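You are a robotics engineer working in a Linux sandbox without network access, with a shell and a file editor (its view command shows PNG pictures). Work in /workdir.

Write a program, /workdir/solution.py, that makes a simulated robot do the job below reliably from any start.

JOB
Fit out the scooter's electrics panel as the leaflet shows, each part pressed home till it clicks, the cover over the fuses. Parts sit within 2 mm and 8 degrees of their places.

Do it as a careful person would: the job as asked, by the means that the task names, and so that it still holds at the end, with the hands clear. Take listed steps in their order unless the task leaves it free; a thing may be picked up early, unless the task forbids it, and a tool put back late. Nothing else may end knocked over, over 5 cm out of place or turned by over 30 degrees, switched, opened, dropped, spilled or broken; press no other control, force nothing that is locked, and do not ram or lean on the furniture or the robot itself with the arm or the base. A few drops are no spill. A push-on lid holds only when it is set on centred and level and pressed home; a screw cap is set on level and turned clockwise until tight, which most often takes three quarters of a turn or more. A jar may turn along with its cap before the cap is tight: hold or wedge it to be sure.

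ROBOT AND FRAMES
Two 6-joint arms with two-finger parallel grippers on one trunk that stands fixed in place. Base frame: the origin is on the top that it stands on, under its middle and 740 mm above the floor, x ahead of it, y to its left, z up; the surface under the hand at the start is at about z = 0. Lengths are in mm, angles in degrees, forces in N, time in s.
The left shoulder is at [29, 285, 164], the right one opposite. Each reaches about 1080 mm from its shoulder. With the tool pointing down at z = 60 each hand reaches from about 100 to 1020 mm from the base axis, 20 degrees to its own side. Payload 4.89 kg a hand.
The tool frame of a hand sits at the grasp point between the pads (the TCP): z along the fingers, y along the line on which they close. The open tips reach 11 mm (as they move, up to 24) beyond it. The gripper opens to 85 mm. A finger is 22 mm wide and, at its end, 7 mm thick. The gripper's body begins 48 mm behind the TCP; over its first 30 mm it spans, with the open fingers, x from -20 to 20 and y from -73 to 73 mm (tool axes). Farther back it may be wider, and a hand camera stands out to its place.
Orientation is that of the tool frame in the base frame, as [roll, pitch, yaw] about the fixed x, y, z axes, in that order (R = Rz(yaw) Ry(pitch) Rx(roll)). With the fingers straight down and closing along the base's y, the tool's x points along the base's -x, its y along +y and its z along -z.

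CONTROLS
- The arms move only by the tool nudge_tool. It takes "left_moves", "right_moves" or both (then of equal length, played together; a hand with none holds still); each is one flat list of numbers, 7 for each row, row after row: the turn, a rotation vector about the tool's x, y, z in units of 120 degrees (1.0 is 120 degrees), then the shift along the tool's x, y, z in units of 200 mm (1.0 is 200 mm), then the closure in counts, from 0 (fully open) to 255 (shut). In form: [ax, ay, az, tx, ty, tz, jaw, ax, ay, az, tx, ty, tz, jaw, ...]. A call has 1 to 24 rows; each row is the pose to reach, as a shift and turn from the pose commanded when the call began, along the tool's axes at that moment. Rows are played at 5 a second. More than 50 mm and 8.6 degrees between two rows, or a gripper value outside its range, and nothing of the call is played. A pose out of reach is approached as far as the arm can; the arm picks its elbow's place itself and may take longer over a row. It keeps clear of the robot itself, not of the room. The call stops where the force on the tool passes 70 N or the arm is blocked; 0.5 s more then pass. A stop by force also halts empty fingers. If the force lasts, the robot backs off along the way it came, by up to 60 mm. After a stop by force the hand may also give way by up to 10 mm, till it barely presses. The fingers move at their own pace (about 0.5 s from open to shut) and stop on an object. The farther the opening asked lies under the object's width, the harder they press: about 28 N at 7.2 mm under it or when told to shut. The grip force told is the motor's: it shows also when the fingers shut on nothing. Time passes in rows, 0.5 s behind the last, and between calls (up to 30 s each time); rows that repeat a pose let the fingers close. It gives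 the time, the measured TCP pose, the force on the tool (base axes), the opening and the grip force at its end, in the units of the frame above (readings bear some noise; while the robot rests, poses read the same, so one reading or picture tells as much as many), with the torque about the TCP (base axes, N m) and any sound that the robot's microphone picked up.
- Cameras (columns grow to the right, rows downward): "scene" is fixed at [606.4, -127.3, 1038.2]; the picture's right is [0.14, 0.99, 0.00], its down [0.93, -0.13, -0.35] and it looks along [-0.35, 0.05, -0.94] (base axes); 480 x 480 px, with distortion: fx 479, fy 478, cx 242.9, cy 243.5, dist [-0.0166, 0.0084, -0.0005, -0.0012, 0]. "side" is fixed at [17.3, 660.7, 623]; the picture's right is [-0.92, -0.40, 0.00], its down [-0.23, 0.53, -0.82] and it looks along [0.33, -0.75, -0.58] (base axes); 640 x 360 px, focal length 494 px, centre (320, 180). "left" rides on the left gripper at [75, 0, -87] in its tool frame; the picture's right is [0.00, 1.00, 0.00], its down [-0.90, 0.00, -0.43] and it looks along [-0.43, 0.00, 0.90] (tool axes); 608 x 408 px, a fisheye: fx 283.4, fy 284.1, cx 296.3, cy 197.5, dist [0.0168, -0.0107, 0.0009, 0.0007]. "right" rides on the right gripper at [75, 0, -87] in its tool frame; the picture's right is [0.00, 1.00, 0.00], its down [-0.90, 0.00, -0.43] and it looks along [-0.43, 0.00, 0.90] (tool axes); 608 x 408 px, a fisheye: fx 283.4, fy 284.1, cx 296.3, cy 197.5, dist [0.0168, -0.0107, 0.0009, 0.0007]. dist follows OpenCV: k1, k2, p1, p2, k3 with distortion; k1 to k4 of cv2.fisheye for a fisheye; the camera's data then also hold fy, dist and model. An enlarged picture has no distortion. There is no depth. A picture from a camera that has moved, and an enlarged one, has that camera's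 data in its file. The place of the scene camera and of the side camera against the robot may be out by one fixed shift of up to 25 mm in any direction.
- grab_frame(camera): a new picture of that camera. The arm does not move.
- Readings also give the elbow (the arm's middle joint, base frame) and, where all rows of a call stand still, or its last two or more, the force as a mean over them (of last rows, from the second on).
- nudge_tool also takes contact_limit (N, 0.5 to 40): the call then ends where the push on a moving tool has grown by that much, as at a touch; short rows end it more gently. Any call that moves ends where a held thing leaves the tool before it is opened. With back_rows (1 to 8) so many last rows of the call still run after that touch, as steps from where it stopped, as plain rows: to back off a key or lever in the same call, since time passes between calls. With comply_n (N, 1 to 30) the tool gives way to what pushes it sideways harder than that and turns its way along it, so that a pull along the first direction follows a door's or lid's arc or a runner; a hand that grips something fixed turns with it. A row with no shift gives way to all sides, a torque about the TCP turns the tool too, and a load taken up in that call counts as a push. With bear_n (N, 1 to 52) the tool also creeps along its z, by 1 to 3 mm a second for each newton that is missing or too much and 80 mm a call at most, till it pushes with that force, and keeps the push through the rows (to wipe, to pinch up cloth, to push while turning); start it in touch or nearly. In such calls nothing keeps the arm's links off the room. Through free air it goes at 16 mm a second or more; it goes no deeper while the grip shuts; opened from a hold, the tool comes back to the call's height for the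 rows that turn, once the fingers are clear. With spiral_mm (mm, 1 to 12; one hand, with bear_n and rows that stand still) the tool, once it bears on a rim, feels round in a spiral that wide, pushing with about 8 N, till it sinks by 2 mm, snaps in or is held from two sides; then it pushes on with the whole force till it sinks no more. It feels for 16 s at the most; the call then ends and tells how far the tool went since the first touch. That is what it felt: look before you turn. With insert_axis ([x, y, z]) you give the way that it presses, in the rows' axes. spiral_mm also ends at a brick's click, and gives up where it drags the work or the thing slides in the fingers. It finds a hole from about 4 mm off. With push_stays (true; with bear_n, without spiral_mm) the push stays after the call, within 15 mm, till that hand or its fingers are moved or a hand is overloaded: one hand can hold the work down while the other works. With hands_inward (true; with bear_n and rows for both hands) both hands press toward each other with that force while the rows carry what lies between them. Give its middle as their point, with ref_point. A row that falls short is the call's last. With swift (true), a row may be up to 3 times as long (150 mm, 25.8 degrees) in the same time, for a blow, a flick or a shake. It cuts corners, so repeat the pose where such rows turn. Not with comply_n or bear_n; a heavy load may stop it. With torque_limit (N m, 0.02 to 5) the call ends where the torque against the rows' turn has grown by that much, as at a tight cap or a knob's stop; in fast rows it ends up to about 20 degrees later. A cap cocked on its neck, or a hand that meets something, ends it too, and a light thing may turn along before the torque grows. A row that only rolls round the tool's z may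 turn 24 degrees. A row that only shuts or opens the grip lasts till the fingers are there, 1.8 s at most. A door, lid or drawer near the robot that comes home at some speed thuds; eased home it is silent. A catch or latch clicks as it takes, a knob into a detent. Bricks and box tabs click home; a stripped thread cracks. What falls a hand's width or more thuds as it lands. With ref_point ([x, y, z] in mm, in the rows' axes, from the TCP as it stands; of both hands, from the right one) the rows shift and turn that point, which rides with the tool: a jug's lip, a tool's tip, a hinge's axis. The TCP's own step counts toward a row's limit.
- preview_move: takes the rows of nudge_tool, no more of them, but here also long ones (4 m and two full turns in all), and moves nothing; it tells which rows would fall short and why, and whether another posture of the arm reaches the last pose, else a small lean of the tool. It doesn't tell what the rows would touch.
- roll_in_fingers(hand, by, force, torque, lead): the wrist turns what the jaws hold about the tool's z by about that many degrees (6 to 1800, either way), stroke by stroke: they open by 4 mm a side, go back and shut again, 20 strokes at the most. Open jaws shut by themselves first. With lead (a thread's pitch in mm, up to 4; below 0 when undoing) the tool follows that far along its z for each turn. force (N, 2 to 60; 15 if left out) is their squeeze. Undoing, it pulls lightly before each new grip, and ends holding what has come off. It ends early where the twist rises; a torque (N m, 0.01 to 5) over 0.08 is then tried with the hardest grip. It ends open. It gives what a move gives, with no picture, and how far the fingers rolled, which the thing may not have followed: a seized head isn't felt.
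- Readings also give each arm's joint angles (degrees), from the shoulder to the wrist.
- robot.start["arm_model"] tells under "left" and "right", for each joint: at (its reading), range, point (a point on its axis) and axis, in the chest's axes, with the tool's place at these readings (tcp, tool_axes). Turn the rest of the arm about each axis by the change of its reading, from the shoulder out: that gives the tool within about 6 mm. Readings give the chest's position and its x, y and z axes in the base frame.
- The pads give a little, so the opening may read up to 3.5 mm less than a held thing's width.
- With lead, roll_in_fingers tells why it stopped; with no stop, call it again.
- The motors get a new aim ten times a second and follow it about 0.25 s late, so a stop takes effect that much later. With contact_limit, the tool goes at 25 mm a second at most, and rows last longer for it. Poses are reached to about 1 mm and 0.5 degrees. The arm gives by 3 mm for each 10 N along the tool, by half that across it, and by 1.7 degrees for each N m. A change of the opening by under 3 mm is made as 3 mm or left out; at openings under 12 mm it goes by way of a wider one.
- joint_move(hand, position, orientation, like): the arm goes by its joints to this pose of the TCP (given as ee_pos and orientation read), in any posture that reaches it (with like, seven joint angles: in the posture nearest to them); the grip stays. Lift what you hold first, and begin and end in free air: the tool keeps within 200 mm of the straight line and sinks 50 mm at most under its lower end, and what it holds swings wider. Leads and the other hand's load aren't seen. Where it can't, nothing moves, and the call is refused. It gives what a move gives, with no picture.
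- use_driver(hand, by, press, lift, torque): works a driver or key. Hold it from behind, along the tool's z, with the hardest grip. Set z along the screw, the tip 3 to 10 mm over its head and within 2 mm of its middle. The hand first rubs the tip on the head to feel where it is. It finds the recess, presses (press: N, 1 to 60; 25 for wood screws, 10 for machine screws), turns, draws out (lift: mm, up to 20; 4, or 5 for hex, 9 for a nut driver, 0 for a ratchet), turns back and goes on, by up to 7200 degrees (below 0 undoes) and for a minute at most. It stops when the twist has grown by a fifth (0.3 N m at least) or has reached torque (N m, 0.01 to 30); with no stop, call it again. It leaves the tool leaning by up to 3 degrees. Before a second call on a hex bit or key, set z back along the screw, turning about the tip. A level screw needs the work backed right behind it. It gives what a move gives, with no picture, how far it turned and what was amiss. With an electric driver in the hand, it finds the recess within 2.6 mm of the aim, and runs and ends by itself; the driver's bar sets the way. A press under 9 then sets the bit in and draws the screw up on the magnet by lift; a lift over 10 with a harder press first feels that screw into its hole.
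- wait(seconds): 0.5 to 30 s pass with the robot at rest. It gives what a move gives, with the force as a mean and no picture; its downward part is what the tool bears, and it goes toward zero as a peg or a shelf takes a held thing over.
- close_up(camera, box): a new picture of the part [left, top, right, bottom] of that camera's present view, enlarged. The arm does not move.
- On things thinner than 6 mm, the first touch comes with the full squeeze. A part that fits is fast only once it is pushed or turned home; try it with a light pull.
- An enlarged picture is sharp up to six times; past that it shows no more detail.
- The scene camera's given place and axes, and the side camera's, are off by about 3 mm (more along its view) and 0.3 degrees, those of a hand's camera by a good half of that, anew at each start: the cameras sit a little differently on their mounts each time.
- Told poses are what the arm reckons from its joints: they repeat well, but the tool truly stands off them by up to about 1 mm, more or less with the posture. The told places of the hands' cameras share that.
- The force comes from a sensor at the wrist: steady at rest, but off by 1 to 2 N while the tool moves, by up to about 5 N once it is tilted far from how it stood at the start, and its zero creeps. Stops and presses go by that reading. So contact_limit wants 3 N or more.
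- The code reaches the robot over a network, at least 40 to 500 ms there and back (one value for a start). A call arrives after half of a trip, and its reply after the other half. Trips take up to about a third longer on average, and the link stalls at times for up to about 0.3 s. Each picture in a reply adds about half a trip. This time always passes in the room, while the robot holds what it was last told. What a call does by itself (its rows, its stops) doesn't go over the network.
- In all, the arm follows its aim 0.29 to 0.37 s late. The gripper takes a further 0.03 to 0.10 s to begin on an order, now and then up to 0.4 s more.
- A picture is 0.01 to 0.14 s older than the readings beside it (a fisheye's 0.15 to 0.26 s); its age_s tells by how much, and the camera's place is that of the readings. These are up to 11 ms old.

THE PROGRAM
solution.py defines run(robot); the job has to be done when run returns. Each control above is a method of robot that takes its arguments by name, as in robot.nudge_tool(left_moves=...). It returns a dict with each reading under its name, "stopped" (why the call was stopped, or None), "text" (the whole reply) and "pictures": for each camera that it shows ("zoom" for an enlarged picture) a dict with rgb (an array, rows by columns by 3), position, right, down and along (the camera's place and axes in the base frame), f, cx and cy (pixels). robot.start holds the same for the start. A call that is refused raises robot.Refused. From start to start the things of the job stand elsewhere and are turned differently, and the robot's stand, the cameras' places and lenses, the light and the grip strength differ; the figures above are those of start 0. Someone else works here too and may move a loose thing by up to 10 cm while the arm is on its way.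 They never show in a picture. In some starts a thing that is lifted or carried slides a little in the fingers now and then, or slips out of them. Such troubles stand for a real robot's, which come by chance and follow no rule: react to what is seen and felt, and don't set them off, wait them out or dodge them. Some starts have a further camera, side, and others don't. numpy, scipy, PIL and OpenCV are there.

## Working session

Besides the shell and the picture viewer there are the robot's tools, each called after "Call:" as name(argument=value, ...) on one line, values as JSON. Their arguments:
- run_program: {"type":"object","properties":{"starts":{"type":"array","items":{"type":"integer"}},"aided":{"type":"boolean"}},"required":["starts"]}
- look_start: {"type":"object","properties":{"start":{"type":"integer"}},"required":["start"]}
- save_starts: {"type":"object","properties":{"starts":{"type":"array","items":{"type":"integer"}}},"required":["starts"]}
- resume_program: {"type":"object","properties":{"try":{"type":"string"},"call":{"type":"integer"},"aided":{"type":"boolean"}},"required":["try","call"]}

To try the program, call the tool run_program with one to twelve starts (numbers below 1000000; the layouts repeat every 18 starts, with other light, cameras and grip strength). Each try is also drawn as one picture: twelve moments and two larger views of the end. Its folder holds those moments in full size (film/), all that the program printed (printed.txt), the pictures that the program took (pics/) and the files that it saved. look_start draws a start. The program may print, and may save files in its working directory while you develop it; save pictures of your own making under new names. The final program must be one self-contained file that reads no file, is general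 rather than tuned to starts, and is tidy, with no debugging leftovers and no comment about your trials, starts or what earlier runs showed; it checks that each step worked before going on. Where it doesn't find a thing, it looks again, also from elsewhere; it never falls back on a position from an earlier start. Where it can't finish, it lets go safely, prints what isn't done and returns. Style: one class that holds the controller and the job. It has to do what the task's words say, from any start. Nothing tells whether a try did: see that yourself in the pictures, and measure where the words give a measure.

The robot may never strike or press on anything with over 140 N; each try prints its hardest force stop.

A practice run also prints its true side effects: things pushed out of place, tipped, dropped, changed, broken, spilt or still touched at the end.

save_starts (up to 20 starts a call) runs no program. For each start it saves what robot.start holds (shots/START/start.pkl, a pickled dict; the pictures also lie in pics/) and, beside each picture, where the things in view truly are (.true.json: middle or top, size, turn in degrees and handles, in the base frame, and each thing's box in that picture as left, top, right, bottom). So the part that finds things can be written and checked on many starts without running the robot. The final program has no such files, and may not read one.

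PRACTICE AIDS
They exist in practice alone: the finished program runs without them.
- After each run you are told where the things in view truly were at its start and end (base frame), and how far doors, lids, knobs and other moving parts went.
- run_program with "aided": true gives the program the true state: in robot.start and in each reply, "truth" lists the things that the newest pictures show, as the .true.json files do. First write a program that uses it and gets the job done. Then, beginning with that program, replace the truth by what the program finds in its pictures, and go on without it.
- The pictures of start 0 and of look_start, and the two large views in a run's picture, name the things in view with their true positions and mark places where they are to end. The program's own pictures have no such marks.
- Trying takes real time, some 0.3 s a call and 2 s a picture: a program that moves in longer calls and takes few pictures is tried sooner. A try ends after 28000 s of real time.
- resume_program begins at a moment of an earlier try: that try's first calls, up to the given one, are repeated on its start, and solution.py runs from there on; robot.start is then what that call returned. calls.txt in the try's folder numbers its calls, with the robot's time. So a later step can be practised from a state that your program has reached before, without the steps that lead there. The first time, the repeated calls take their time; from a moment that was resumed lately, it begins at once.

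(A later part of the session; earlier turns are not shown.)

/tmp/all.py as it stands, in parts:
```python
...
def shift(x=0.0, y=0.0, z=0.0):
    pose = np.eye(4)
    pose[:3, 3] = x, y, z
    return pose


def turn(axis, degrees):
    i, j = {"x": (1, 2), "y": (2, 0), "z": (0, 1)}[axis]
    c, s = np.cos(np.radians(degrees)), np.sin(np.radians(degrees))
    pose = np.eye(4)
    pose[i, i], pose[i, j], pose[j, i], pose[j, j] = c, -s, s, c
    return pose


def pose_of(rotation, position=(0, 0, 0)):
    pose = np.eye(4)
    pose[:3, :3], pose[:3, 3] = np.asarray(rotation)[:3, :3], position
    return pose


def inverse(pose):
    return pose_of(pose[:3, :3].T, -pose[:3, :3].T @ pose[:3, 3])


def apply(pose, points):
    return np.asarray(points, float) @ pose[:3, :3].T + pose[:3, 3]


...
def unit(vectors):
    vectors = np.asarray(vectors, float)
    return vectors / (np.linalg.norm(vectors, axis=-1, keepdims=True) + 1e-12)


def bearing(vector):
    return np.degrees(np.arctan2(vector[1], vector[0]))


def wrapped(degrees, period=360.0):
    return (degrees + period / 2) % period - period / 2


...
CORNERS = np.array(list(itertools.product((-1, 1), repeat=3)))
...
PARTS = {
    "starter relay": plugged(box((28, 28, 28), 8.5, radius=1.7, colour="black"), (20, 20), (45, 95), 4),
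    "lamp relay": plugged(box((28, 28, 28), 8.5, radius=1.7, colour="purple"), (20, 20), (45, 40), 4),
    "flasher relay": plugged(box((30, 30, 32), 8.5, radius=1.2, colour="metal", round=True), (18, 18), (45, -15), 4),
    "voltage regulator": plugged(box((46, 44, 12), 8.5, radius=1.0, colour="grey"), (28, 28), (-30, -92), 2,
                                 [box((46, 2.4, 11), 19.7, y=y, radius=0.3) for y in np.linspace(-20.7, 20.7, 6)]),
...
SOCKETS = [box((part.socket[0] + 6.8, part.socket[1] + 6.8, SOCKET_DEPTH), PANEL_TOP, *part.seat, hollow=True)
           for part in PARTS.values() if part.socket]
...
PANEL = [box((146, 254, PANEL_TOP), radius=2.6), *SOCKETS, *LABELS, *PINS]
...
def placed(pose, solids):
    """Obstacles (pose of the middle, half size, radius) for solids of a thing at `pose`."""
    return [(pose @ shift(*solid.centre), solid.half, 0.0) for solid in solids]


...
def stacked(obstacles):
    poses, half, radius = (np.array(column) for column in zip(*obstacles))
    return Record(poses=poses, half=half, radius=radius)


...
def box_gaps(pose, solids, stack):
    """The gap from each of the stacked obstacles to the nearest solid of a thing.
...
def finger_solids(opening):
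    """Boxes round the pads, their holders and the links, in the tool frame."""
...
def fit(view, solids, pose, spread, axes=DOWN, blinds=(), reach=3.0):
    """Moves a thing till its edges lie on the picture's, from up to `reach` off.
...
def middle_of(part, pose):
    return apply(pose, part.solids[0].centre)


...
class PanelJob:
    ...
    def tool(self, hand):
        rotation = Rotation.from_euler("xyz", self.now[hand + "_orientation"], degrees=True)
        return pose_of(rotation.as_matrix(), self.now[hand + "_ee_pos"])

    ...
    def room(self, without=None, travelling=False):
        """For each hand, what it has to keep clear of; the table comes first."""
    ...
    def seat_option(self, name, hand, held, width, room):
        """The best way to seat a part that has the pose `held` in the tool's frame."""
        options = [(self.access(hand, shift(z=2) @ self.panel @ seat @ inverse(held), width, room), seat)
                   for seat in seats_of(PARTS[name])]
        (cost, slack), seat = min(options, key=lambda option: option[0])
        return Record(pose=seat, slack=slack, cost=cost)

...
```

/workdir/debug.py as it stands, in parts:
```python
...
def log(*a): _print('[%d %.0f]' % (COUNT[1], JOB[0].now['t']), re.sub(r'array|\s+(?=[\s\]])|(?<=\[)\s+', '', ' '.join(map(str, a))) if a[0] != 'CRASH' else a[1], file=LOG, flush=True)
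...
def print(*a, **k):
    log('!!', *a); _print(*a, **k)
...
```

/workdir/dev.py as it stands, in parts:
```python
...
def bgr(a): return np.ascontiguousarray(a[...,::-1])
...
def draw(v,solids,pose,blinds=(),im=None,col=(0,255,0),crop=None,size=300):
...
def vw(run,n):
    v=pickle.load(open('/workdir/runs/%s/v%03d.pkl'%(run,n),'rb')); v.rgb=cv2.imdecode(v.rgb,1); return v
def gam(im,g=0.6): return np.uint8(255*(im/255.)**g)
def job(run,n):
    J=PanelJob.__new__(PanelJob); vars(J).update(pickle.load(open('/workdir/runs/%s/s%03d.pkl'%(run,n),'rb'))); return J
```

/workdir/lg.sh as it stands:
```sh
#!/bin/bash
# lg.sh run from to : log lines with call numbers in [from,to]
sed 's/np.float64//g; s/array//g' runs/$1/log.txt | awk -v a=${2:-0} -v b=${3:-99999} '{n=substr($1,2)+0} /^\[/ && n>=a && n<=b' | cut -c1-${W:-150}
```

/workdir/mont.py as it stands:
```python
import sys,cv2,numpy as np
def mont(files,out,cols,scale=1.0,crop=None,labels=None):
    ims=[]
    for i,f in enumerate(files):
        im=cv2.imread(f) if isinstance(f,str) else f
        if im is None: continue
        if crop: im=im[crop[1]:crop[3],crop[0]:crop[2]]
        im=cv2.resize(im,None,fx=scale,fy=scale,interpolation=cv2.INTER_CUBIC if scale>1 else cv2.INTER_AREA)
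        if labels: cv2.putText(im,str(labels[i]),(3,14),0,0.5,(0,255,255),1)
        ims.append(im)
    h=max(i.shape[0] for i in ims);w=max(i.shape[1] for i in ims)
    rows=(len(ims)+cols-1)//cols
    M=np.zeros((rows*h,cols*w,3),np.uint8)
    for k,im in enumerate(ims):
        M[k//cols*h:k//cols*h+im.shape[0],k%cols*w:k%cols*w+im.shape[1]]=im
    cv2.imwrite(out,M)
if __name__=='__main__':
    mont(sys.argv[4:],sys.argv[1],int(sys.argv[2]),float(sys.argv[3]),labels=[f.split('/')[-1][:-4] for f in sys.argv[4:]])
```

View /workdir/v/m.png

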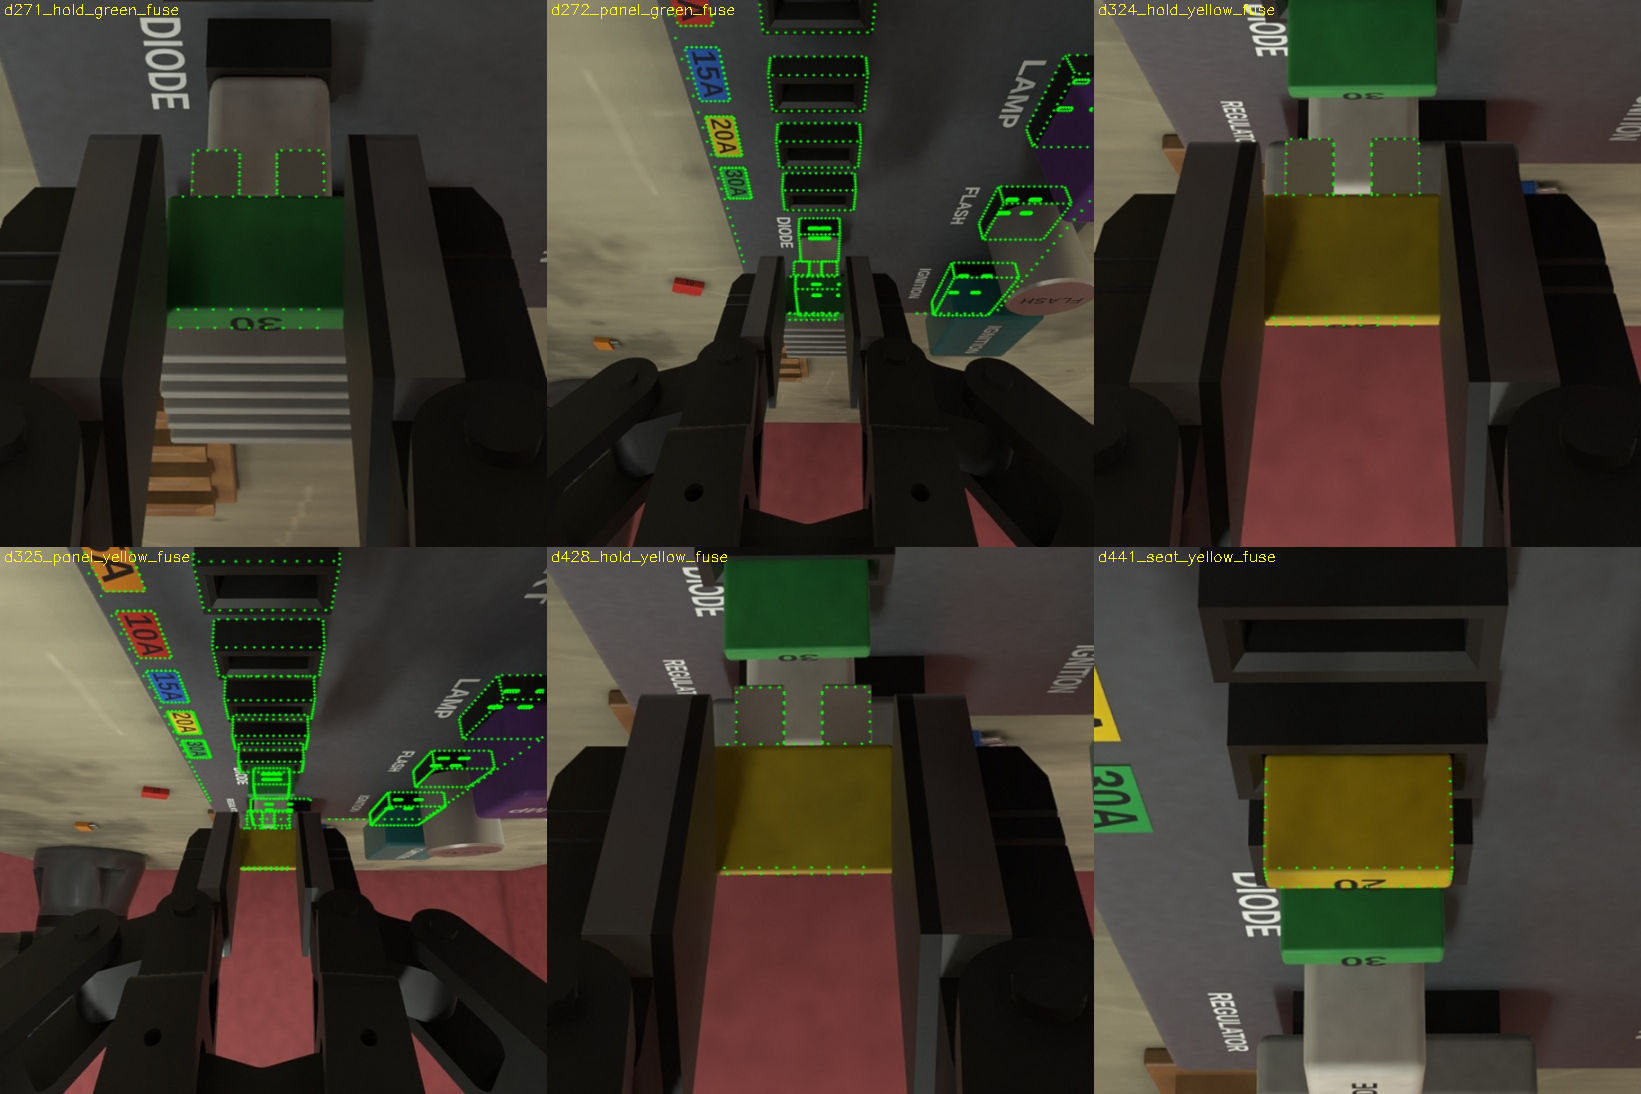

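```bash
cd /workdir; ls runs/015_start100/s*.pkl | cut -d/ -f3 | tr '\n' ' '; cat > t32.py <<'E'
from dev import *
for n,name in ((268,'green fuse'),(321,'yellow fuse')):
    J=job('015_start100',n); h=J.hold; J.panel=shift(360,30)
    seat=J.seat_option(name,h.hand,h.pose,h.width,J.room()).pose
    T=J.panel@seat@inverse(h.pose); print(name,T[:3,3])
    S=finger_solids(19.1); st=stacked(placed(J.panel,SOCKETS[5:]+PANEL[:1]))
    for s in S[:3]: print(box_gaps(T,[s],st))
    c=apply(shift(-325,-30-PARTS[name].seat[1],-24.6)@T,S[0].centre+S[0].half*CORNERS); print(c[c[:,0].argsort()][:4])
E
python3 t32.py
```

```text
s032.pkl s034.pkl s038.pkl s041.pkl s043.pkl s054.pkl s069.pkl s071.pkl s080.pkl s095.pkl s099.pkl s109.pkl s123.pkl s125.pkl s136.pkl s151.pkl s153.pkl s163.pkl s179.pkl s182.pkl s192.pkl s199.pkl s201.pkl s211.pkl s226.pkl s237.pkl s238.pkl s242.pkl s252.pkl s258.pkl s268.pkl s310.pkl s321.pkl s441.pkl s451.pkl s457.pkl s468.pkl s474.pkl s483.pkl s497.pkl s507.pkl s513.pkl s523.pkl s565.pkl s576.pkl s582.pkl s592.pkl s606.pkl s609.pkl s619.pkl green fuse [324.5   49.28  57.21]
[22.66  4.09 -0.77 20.07 40.91 61.75  6.  ]
[29.63 10.59  5.38 23.57 44.41 65.25 13.38]
[57.28 43.09 31.19 29.88 36.91 57.75 37.88]
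[[-16.66  17.74   6.  ]
 [-16.66  -1.36  16.92]
 [-16.65  36.35  38.57]
 [-16.65  17.24  49.48]]
yellow fuse [324.77  76.03  51.49]
[45.42 17.99  1.03 -1.21 15.77 32.75  1.87]
[52.7  24.49  7.53  3.33 19.27 36.25  8.94]
[77.19 56.99 40.03 23.07 18.64 28.75 26.64]
[[-16.38  24.52  43.95]
 [-16.38  40.09  28.41]
 [-16.38  -1.97  17.41]
 [-16.38  13.6    1.87]]
```

```bash
cd /workdir; cat > st.py <<'E'
import sys,re,glob
for d in sys.argv[1:]:
    out=[];tilt=None;n=0
    for l in open(d+'/log.txt'):
        m=re.search(r'hold .* tilt (\d+) camera (\w)',l)
        if m: tilt=m.group(1)+m.group(2)
        m=re.search(r'PRESSED (\w\w\w).* (True|False)',l)
        if m:
            n+=1
            if m.group(2)=='True': out.append('%s%s%s'%(m.group(1),tilt,'' if n==1 else ':%d'%n)); n=0
        if '!!' in l:
            t='!'+l.split(': ')[-1].strip()[:22]+'!'+('(%d tries)'%n if n else ''); n=0
            if not out or out[-1]!=t: out.append(t)
    print(d.split('/')[-1],' '.join(out))
E
python3 st.py runs/015*;  W=175 ./lg.sh 015_start103 105 293 | grep -v "^\[[0-9 ]*\]  \[" | grep -v "^.* inspected" | cut -c1-150
```

```text
015_start100 !it is not where it was! sta61t lam59t fla60t vol0l ign1l dio30l !it has left the finger! gre30l:3 yel45l:9 blu30l red30l:3 ora30l fus1t
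015_start101 sta45l lam45l fla30l vol15t ign16t !the left arm did not g! !the right arm did not ! dio31l gre30l yel30l blu30l red30l ora30l fus1t
015_start102 sta46l lam46l fla59t vol0l ign1l dio31l gre29l yel45l blu30l red30l ora45l fus0l
015_start103 sta46l lam46l !it has shifted in the !(9 tries) !it is not where it was! fla46l vol14l ign2l dio62l:2 gre30l !it has left the finger! yel44t blu31l:3 !it has left the finger! red30l ora21l fus1t
015_start104 sta59t !the left arm did not g! !the right arm did not ! !the left arm did not g! !the right arm did not ! lam46l !there is no place to l! !the flasher relay is n! !the voltage regulator ! !the ignition unit is n! !the diode pack is not ! !the green fuse is not ! !the yellow fuse is not! !the blue fuse is not f! !the red fuse is not fi! !the orange fuse is not! !the fuse cover is not !
015_start107 sta46l lam59t fla60t vol30l ign1l dio30l gre29l yel30l !it has left the finger! blu30l red45l ora30l fus30l
[105 201] SEAT lamp relay True score 0.68 share 0.83 off [0.18 -3.61 -0.03]
[107 204] identify True [422. 62.] 26 [('flasher relay', 0.89), ('diode pack', 0.43)] (([408.1, 84.4, 15.]), -0.0, 1.0)
[107 204] PLAN flasher relay ('left', 'direct', 'tilt', 30, 'camera', 'top', 'w', 30.0, 'slack', 13, 1.2) 0.7s
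[109 214] track [407.77 83.33 15.01] moved [1.1 0.24] score 0.86 edges 0.76 up [-0. 1. -0.]
[115 224] shut 30.0 35.8 F [-0.9 0.3 0.1]
[117 226] hold [0.44 -0.09 0.24] [-0.12 0.1 -0.08] score 0.72 share 0.71 tilt 30 camera top
[119 233] hold [-0.38 -1.25 -0.19] [-0.82 -0.92 -0.64] score 0.65 share 0.72 tilt 60 camera low
[120 233] panel off [0.36 2.84 0.74] 0.08
[123 239] press to [334.97 16.55 62.32] F [0.2 -0.4 0.3]
[132 254] PRESSED flasher relay False
[135 257] hold [-6.37 -0.73 -4.14] [0.29 1.11 0.07] score 0.49 share 0.82 tilt 59 camera low
[136 257] panel off [0.32 2.54 0.72] 0.3
[139 264] press to [335.07 15.53 54.32] F [0. 0.6 0.4]
[148 279] PRESSED flasher relay False
[151 282] hold [1.56 -0.7 1.2] [1.57 -0.17 0.95] score 0.42 share 0.81 tilt 60 camera low
[152 282] panel off [0.34 2.83 0.61] 0.13
[153 285] press to [335.05 18.68 56.22] F [0.6 0. 1.]
[162 301] PRESSED flasher relay False
[165 304] hold [0.48 0.28 0.32] [0.25 -0.04 0.08] score 0.31 share 0.82 tilt 60 camera low
[166 304] panel off [0.26 2.64 0.39] 0.06
[169 310] press to [333.3 16.68 56.6] F [-0.3 -0.1 0.6]
[178 325] PRESSED flasher relay False
[181 328] hold [0.22 0.84 0.15] [-1.6 0.29 -0.86] score 0.42 share 0.71 tilt 60 camera low
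[182 328] panel off [0.53 2.51 0.64] 0.14
[184 332] press to [336.4 16.39 57.] F [0.4 0.1 1.1]
[193 348] PRESSED flasher relay False
[196 351] hold [0.52 0.02 0.33] [0.37 0.16 0.14] score 0.33 share 0.72 tilt 60 camera low
[197 351] panel off [0.43 2.48 0.46] 0.16
[200 357] press to [334.84 17.36 57.38] F [0.6 0.1 0.8]
[209 372] PRESSED flasher relay False
[212 375] hold [0.4 -0.1 0.3] [1.05 -0.01 0.61] score 0.31 share 0.72 tilt 60 camera low
[213 375] panel off [0.5 2.95 0.36] 0.13
[214 378] press to [334.82 15.07 57.77] F [0.4 0.5 0.4]
[223 394] PRESSED flasher relay False
[226 397] hold [0.25 0.32 0.17] [0.65 -0.58 0.33] score 0.32 share 0.70 tilt 61 camera low
[227 397] panel off [0.55 2.66 0.53] 0.12
[230 403] press to [335.04 12.42 58.45] F [0.3 0.1 0.2]
[239 418] PRESSED flasher relay False
[242 421] hold [-1.35 0.14 -0.9] [-0.95 0.24 -0.45] score 0.34 share 0.69 tilt 60 camera low
[243 421] panel off [0.63 2.84 0.7] 0.14
[244 424] press to [335.43 18.75 56.91] F [0.1 -0.1 0.7]
[253 440] PRESSED flasher relay False
[256 443] hold [0. 0. 0.] [0. 0. 0.] score 0.27 share 0.69 tilt 60 camera low
[256 443] !! flasher relay: it has shifted in the fingers
[258 454] hold [0. 0. 0.] [0. 0. 0.] score 0.17 share 0.63 tilt 30 camera top
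[260 459]  reply stopped in row 11 (left hand): the force on the tool changed by as much as was asked; the commanded pose now lies on the row's line, 
[262 462] laid flasher relay [200. 274.5 15.]
[264 464] identify False [200. 250.] 26 [('flasher relay', 0.49), ('voltage regulator', 0.43)] (([202.8, 229.8, -0.]), 1.0, 1.0)
[264 464] !! flasher relay: it is not where it was
[264 464] FIND flasher relay
[267 470] identify True [200. 232.] 22 [('flasher relay', 0.74), ('diode pack', 0.39)] (([202.5, 255.1, 15.]), 0.0, 1.0)
[269 478] identify True [202. 231.] 26 [('flasher relay', 0.76), ('voltage regulator', 0.35)] (([202.7, 255. , 15.]), -0.0, 1.0)
[269 478] PLAN flasher relay ('left', 'direct', 'tilt', 45, 'camera', 'top', 'w', 30.0, 'slack', 13, 0.8) 0.6s
[271 486] track [201.91 255.4 15.01] moved [0.9 0.29] score 0.81 edges 0.69 up [0.25 0.97 -0.]
[277 496] shut 28.9 36.1 F [-0.6 0.7 0.1]
[279 498] hold [0.2 -0. 0.29] [0.42 0.74 0.41] score 0.72 share 0.65 tilt 45 camera top
[282 506] hold [-1.18 -0.66 -0.66] [0.13 0.45 0.02] score 0.77 share 0.66 tilt 46 camera low
[283 506] panel off [0.36 4.04 0.31] 0.07
[286 512] press to [352.07 3.51 58.48] F [-0.8 0.2 -1.]
[289 517]  reply None ['heard: snap']
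[290 519] PRESSED flasher relay True
[293 522] SEAT flasher relay True score 0.78 share 0.79 off [-0.27 -4.13 0.79]
```

```bash
cd /workdir; cat > pp.sh <<'E'
#!/bin/bash
W=175 ./lg.sh $1 $2 $3 | grep -E "^\[[0-9 ]*\]  \[|press to|PRESSED|snap" | awk '/press to/{printf "\n%s\n",$0; next} {printf "%s ", $0}' | sed -E 's/\[[0-9]+ [0-9]+\]//g; s/ op [0-9.]+//g; s/  +/ /g' | cut -c1-400
E
chmod +x pp.sh; ./pp.sh 015_start103 120 165; ./pp.sh 015_start103 284 293;  ./pp.sh 015_start103 344 383; cd runs/015_start103; python3 ../../mont.py /workdir/v/m.png 4 0.68 d107* d109* d117* d119* d120* d135* d151* d165* d258* d264* d282* d293*
```

```text
 press to [334.97 16.55 62.32] F [0.2 -0.4 0.3]
 [334.2 15.8 69.1] F [0.1 -1.7 4.2] [334.1 15.9 68.6] F [0.6 -1.8 16.1] [334.6 15.9 68.2] F [1.5 1.8 22.1] [334.4 15.9 66.1] F [1.4 -2.1 25.7] [334.5 15.9 63.3] F [-1.3 -0.1 25.6] [334.3 15.9 60.2] F [0.8 -1.8 25.7] [334.2 15.6 56.4] F [1.3 1.2 25.3] [333.9 15.9 53.3] F [0.4 -0.5 25.] [334.1 15.7 53.6] F [-2.3 -0.8 7.] PRESSED flasher relay False 
 press to [335.07 15.53 54.32] F [0. 0.6 0.4]
 [335.8 15.8 59.3] F [1.1 0.1 -0.1] [335.8 15.9 55.1] F [0.1 0.1 0.5] [335.6 16. 54.3] F [-0.5 0.6 6.1] [335.3 15.9 54.] F [0.4 0.8 15.5] [335.3 15.5 53.3] F [0.6 0.9 22.2] [333.9 14.7 51.6] F [-0.7 -0.5 24.8] [334.1 14.7 47.9] F [-0.9 0.2 22.8] [334.2 15. 45.5] F [-1. -0.8 23.9] [334.4 14.9 45.8] F [1.2 0.1 7.5] PRESSED flasher relay False 
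 press to [335.05 18.68 56.22] F [0.6 0. 1.]
 [334.7 18.5 61.5] F [0. -0.2 0.7] [335. 18.6 56.8] F [0. 0.1 0.7] [334.9 18.6 53.9] F [0.2 -0.3 0.4] [334.8 18.6 53.2] F [0.2 0.3 6.3] [334.4 17.4 52.2] F [-0.1 -4.7 12.] [334.4 17.1 45.6] F [-0.3 -4.1 4.2] [334.2 17.1 45.4] F [1.1 0.8 12.7] [334.1 17.1 45.3] F [1.7 1.1 19.1] [334.3 17.1 45.5] F [0.8 -3.6 6.7] PRESSED flasher relay False 

 press to [352.07 3.51 58.48] F [-0.8 0.2 -1.]
 [351.9 2.1 64.8] F [-1.1 -1.2 3.7] [351.7 1.9 62.8] F [-1.8 -0.3 11.2] reply None ['heard: snap'] [351.7 1.9 59.6] F [-0.1 -1.4 9.6] [351.7 2. 59.6] F [-1.1 -2.9 2.1] PRESSED flasher relay True 

 press to [292.64 -5.08 56.03] F [-0.8 1.2 -1.1]
 [293. -5.2 63.8] F [-1.8 1.5 9.9] [293.5 -5.1 63.] F [-1.8 0.9 24.6] [292.7 -4.9 63.9] F [0. 0.5 2.9] PRESSED diode pack False 
 press to [295.16 -4.77 56.14] F [-2.1 0.3 -1.6]
 [295.4 -4.8 62.5] F [0.2 0.7 1.3] [295.7 -4.7 60.3] F [-2.4 -2.2 10.2] [295.6 -5.2 59.3] F [-4.1 1. 21.7] [295.2 -5.1 58.3] F [-3.5 1.3 26.8] reply None ['heard: snap'] [294.8 -5.1 57.4] F [-5.2 -1.2 33.9] [294.7 -4.9 57.7] F [-0.2 0.8 1.] PRESSED diode pack True 
```

View /workdir/v/m.png

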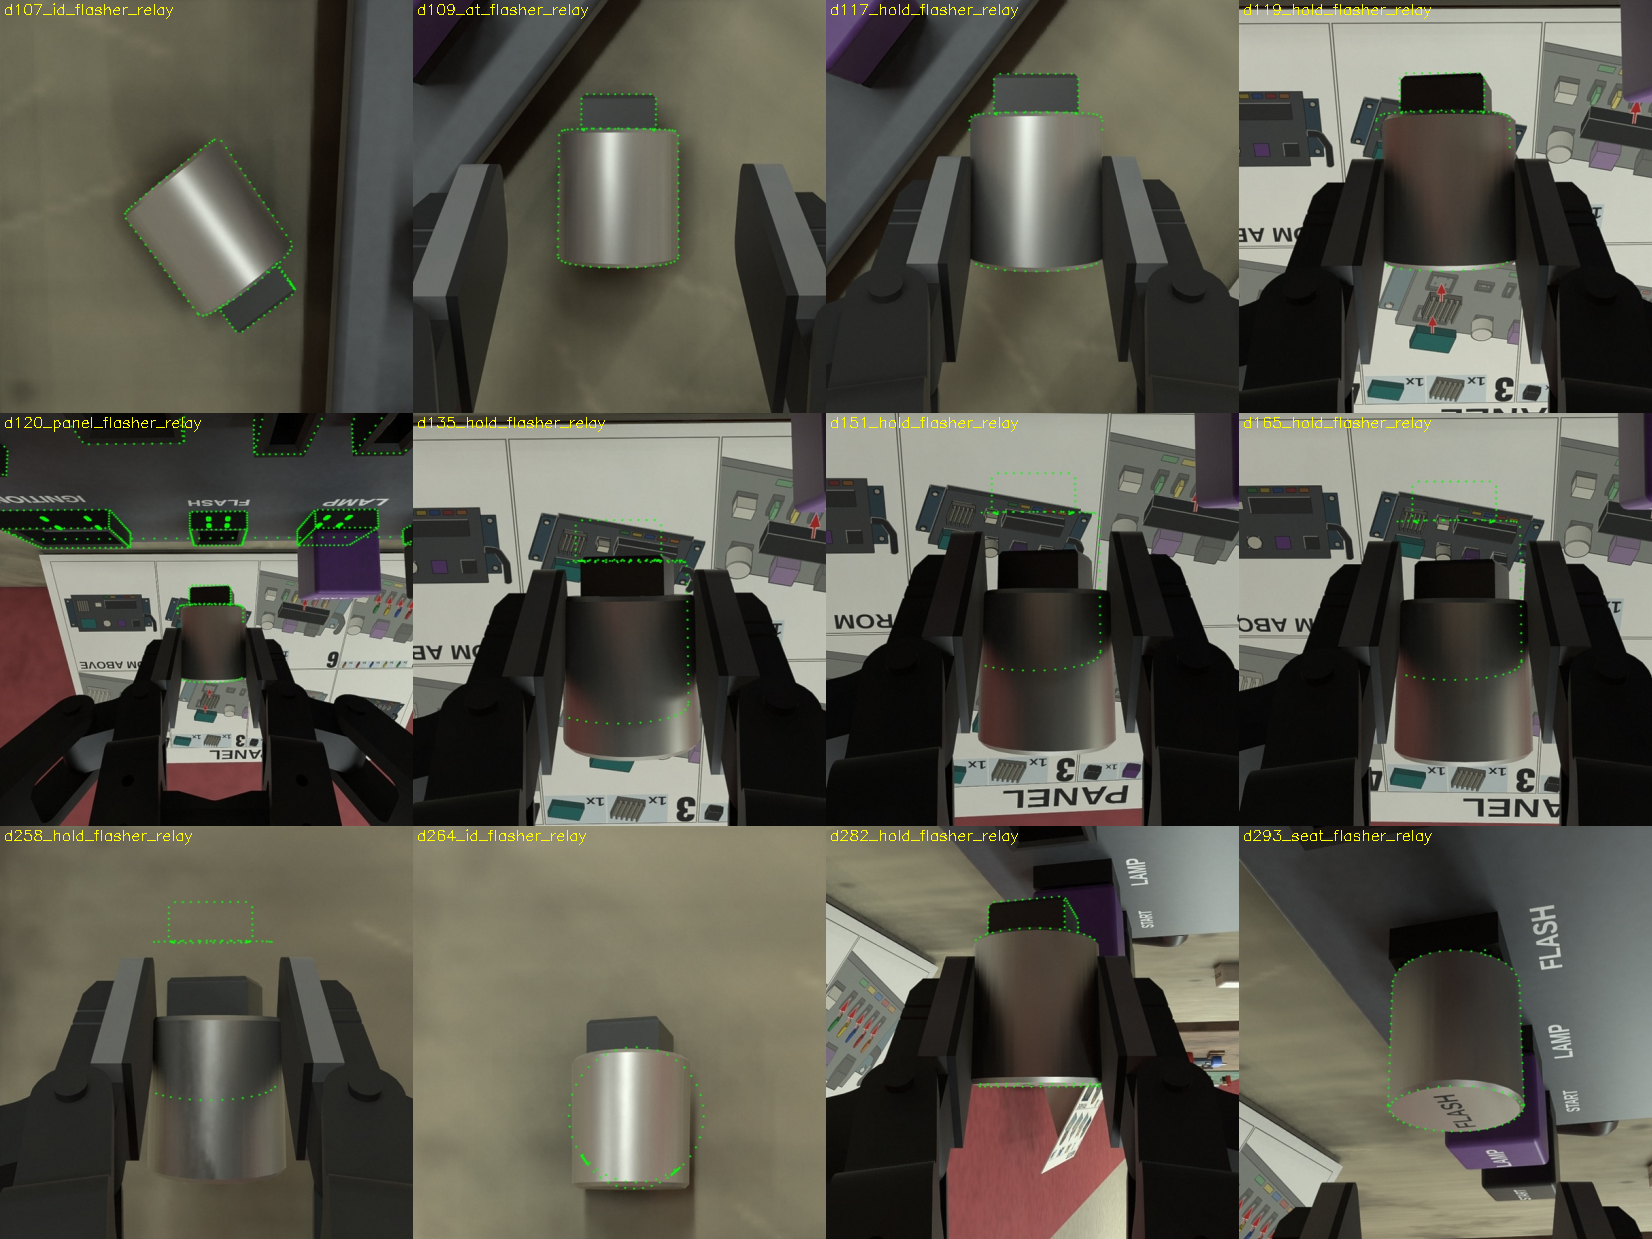

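```bash
cd /workdir; W=175 ./lg.sh 015_start101 101 180 | grep -E "PLAN|laid|shut|hold" | cut -c1-130; for r in 100 101 102 103 107; do awk '/PLAN/{n=$4} /hold/{for(i=1;i<=NF;i++) if($i=="score") s[n]=s[n]" "$(i+1)} END{for(k in s) print k,s[k]}' runs/015_start$r/log.txt; done | sort | awk '{k=$1; $1=""; a[k]=a[k]" |"$0} END{for(k in a) print k,a[k]}' | sed 's/0\././g' | cut -c1-260; for r in 100 101 102 103 107; do  awk '/PLAN/{n=$4} n=="flasher" && /shut/{printf "shut %s ",$4} n=="flasher" && / op /{printf "%s ",$NF} END{print ""}' runs/015_start$r/log.txt | cut -c1-120; done; W=175 ./lg.sh 015_start107 196 212
```

```text
[103 210] PLAN flasher relay ('left', 'relay', 'tilt', 15, 'camera', 'low', 'w', 30.0, 'slack', 13, 3.6) 4.1s
[112 238] shut 30.0 32.2 F [-0.4 -0.9 -0.2]
[114 239] hold [0.32 0.96 0.33] [-1.96 1.07 0.35] score 0.80 share 0.78 tilt 15 camera low
[117 252] hold [-0.84 -0.31 -0.41] [-0.57 0.13 0.04] score 0.77 share 0.78 tilt 16 camera low
[121 261] laid flasher relay [312.25 371.22 15.]
[123 263] PLAN flasher relay ('left', 'relay', 'tilt', 16, 'camera', 'low', 'w', 30.0, 'slack', 13, 3.1) 3.9s
[129 281] shut 28.9 31.9 F [0.2 -0.7 0.5]
[131 283] hold [0.26 0.55 0.27] [2.09 1.66 -0.7] score 0.81 share 0.79 tilt 16 camera low
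[133 289] hold [0.25 -0.05 0.16] [0. 0.09 -0.06] score 0.81 share 0.79 tilt 17 camera low
[137 298] laid flasher relay [312.25 371.22 15.]
[139 300] PLAN flasher relay ('left', 'relay', 'tilt', 16, 'camera', 'low', 'w', 30.0, 'slack', 13, 3.1) 3.6s
[147 320] shut 29.2 32.0 F [-0.1 -1.1 -0.7]
[149 321] hold [0.24 0.36 0.19] [-1.18 1.44 0.29] score 0.81 share 0.79 tilt 15 camera low
[151 327] hold [-0.09 0.13 -0.03] [-0.18 0.11 0.01] score 0.81 share 0.79 tilt 16 camera low
[155 336] laid flasher relay [312.25 371.22 15.]
[157 339] PLAN flasher relay ('left', 'direct', 'tilt', 60, 'camera', 'top', 'w', 30.0, 'slack', 13, 1.1) 0.5s
[165 358] shut 28.9 32.3 F [0.3 -0.9 -1.6]
[167 360] hold [0.13 0.4 0.31] [-0.41 0.25 -0.8] score 0.74 share 0.67 tilt 61 camera top
[169 366] hold [-1. 0.02 -0.67] [-0.09 -1. -0.16] score 0.74 share 0.66 tilt 30 camera low
orange  | .78 .92 | .87 .89 .84 .93 | .87 .94 | .92 .90 .87 .95 | .95 .96 .85 .92
voltage  | .76 .79 | .77 .74 | .79 .83 | .80 .78 | .82 .86
flasher  | .72 .65 .49 .42 .31 .42 .33 .31 .32 .34 .27 .17 .72 .77 | .77 .79 | .80 .77 .81 .81 .81 .81 .74 .74 | .85 .70 | .88 .79
red  | .82 .88 .89 .79 .90 | .83 .87 .88 .92 | .84 .86 .86 .89 | .90 .87 .90 .93 .95 .92 | .91 .90
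diode  | .68 .75 .83 .91 | .72 .87 .77 .82 | .76 .77 | .79 .71 | .83 .86 .89
yellow  | .80 .89 .88 .92 | .83 .82 .87 .88 | .85 .89 | .91 .90 .88 .89 .88 .89 .88 .82 .78 .81 | .95 .93 .89 .91 .92
ignition  | .61 .73 | .67 .81 | .76 .75 | .77 .73 | .83 .75
starter  | .79 .59 | .86 .83 | .86 .86 | .87 .79 | .90 .78
lamp  | .81 .81 .88 .83 | .82 .82 | .88 .89 .83 .83 | .90 .86 | .93 .77
fuse  | .75 .75 | .78 .77 | .80 .69 | .84 .75 | .87 .74
green  | .79 .89 | .80 .87 | .84 .86 | .88 .85 .86 .90 .87 .89 .77 | .89 .76 .84 .87
blue  | .84 .84 .89 .52 | .85 .93 .80 .81 | .87 .87 .89 | .88 .89 .89 .91 .93 .92 | .90 .90
shut 30.0 30.0 30.0 30.0 30.0 30.0 
shut 30.0 shut 28.9 shut 29.2 shut 28.9 28.9 28.9 28.9 28.9 
shut 30.0 30.0 30.0 30.0 30.0 30.0 
shut 30.0 29.6 29.2 29.6 29.2 29.2 29.2 29.2 29.2 29.2 29.2 29.2 29.2 29.2 29.2 29.2 29.2 29.2 28.9 28.9 28.9 28.9 28.9 
shut 30.0 30.0 30.0 30.0 30.0 30.0 
[196 305] SEAT diode pack True score 0.84 share 0.78 off [0.44 1.06 -0.82]
[196 305] PLAN green fuse None 0.1s
[196 305] DRAG green fuse [192.74 -366.14 2.6]
[197 310]  [185.4 -354.4 76.8] F [-1.1 0.6 0.5] op 0.0
[198 313]  [187. -354.8 39.4] F [-0.6 0.3 0.5] op 0.0
[199 315]  reply stopped in row 10 (left hand): the force on the tool changed by as much as was asked; the commanded pose now lies on the row's line, as far along as the tool 
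[199 315]  [187. -354.8 31.3] F [-2. 0.8 2.3] op 0.0
[200 319]  [212. -312. 31.2] F [-2.1 -0.8 5.7] op 0.0
[201 320]  [211.7 -311.2 74.4] F [-1.2 0.8 1.4] op 0.0
[201 320] FIND green fuse
[206 331] identify True [212. -311.] 10 [('green fuse', 0.98)] (([217.5, -322.8, 2.6]), 0.0, 1.0)
[206 331] PLAN green fuse ('right', 'direct', 'tilt', 60, 'camera', 'top', 'w', 19.1, 'slack', 13, 2.4) 0.1s
[208 336] track [217.76 -323.54 2.6] moved [0.74 0.04] score 0.97 edges 0.94 up [-0. 1. 0.]
```

```bash
cd /workdir; export OMP_NUM_THREADS=1; cat > t33.py <<'E'
from dev import *
part=PARTS['flasher relay']; ims=[]
for run,sn,vn in (('015_start103',117,117),('015_start103',117,119),('015_start103',279,279),('015_start103',279,282),('015_start101',114,117),('015_start101',131,133),('015_start101',149,151),('015_start101',167,169),('015_start100',109,111),('015_start102',102,104)):
    try: J=job(run,sn); v=vw(run,vn)
    except Exception as e: print(run,sn,e); continue
    pose=v.tool@J.hold.pose; middle,across=middle_of(part,pose),v.tool[:3,1]
    aside=unit(np.cross(across,middle-v.pose[:3,3])); axes=pose_of(np.array([aside,across,np.cross(aside,across)]).T)
    pose=shift(*-across*apply(inverse(v.tool),middle)[1])@pose
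    out=[];out2=[]
    r0=wrapped(bearing((inverse(pose)@v.tool)[:3,1]),90)
    for roll in range(-20,21,5):
        f=fit(v,part.solids,pose@turn('z',r0+roll),[2,1,.25,.3,1.5,.3],axes); f=fit(v,part.solids,f.pose,[0,0,0,0,0,5],f.pose,reach=1.5)
        out.append((f.score,-wrapped(bearing((inverse(f.pose)@v.tool)[:3,1]),90),apply(inverse(v.tool),middle_of(part,f.pose))[1],f.pose))
    print(run,vn,'op %.1f'%v.opening,'prior %.0f'%-r0,' '.join('%.2f@%.0f/%.1f'%o[:3] for o in out))
    ims.append(draw(v,part.solids,max(out,key=lambda o:o[0])[3],crop=30,size=330,im=gam(bgr(v.rgb))))
cv2.imwrite('v/m.png',np.vstack([np.hstack((ims+ims)[i:i+5]) for i in (0,5)]))
E
python3 t33.py
```

```text
015_start103 117 op 30.0 prior -0 0.52@-20/-0.1 0.67@-5/-0.4 0.74@-5/-0.5 0.75@-5/-0.6 0.72@0/-0.1 0.74@5/0.5 0.60@8/0.1 0.57@13/-0.5 0.56@11/-0.0
015_start103 119 op 29.6 prior -0 0.61@-20/-0.0 0.56@-17/-0.4 0.60@-11/-1.2 0.54@-4/-0.4 0.65@1/-1.3 0.71@4/-0.9 0.80@10/-0.2 0.70@11/0.1 0.63@17/0.4
015_start103 279 op 28.9 prior 14 0.45@-20/-0.4 0.47@-15/-0.9 0.47@-14/-1.0 0.45@-4/-2.1 0.58@7/-0.6 0.56@7/-0.8 0.67@12/-0.3 0.72@14/0.0 0.60@16/0.3
015_start103 282 op 28.9 prior 14 0.60@-22/-0.8 0.53@-15/-0.3 0.55@-7/-0.5 0.63@-3/-0.4 0.64@0/0.0 0.60@8/-0.1 0.74@12/-0.9 0.77@14/-0.6 0.65@18/-0.2
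015_start101 117 op 30.0 prior 2 0.40@-16/0.7 0.48@-4/0.7 0.75@3/0.7 0.75@3/0.7 0.74@2/0.6 0.73@3/0.8 0.73@3/0.7 0.75@3/0.7 0.44@14/0.6
015_start101 133 op 28.9 prior 14 0.42@-18/0.5 0.41@-13/0.5 0.44@-7/0.5 0.46@1/0.5 0.76@14/0.5 0.77@14/0.5 0.79@14/0.5 0.81@14/0.5 0.78@14/0.5
015_start101 151 op 29.2 prior 17 0.39@-22/0.5 0.40@-16/0.5 0.40@-10/0.5 0.43@-2/0.5 0.74@16/0.5 0.80@17/0.5 0.79@17/0.5 0.81@17/0.5 0.81@17/0.5
015_start101 169 op 28.9 prior 15 0.41@-19/0.3 0.42@-11/0.3 0.42@-11/0.2 0.43@-6/0.3 0.44@1/0.3 0.54@11/0.2 0.63@13/0.1 0.74@15/0.4 0.69@16/0.5
015_start100 109 [Errno 2] No such file or directory: '/workdir/runs/015_start100/v111.pkl'
015_start102 102 [Errno 2] No such file or directory: '/workdir/runs/015_start102/s102.pkl'
```

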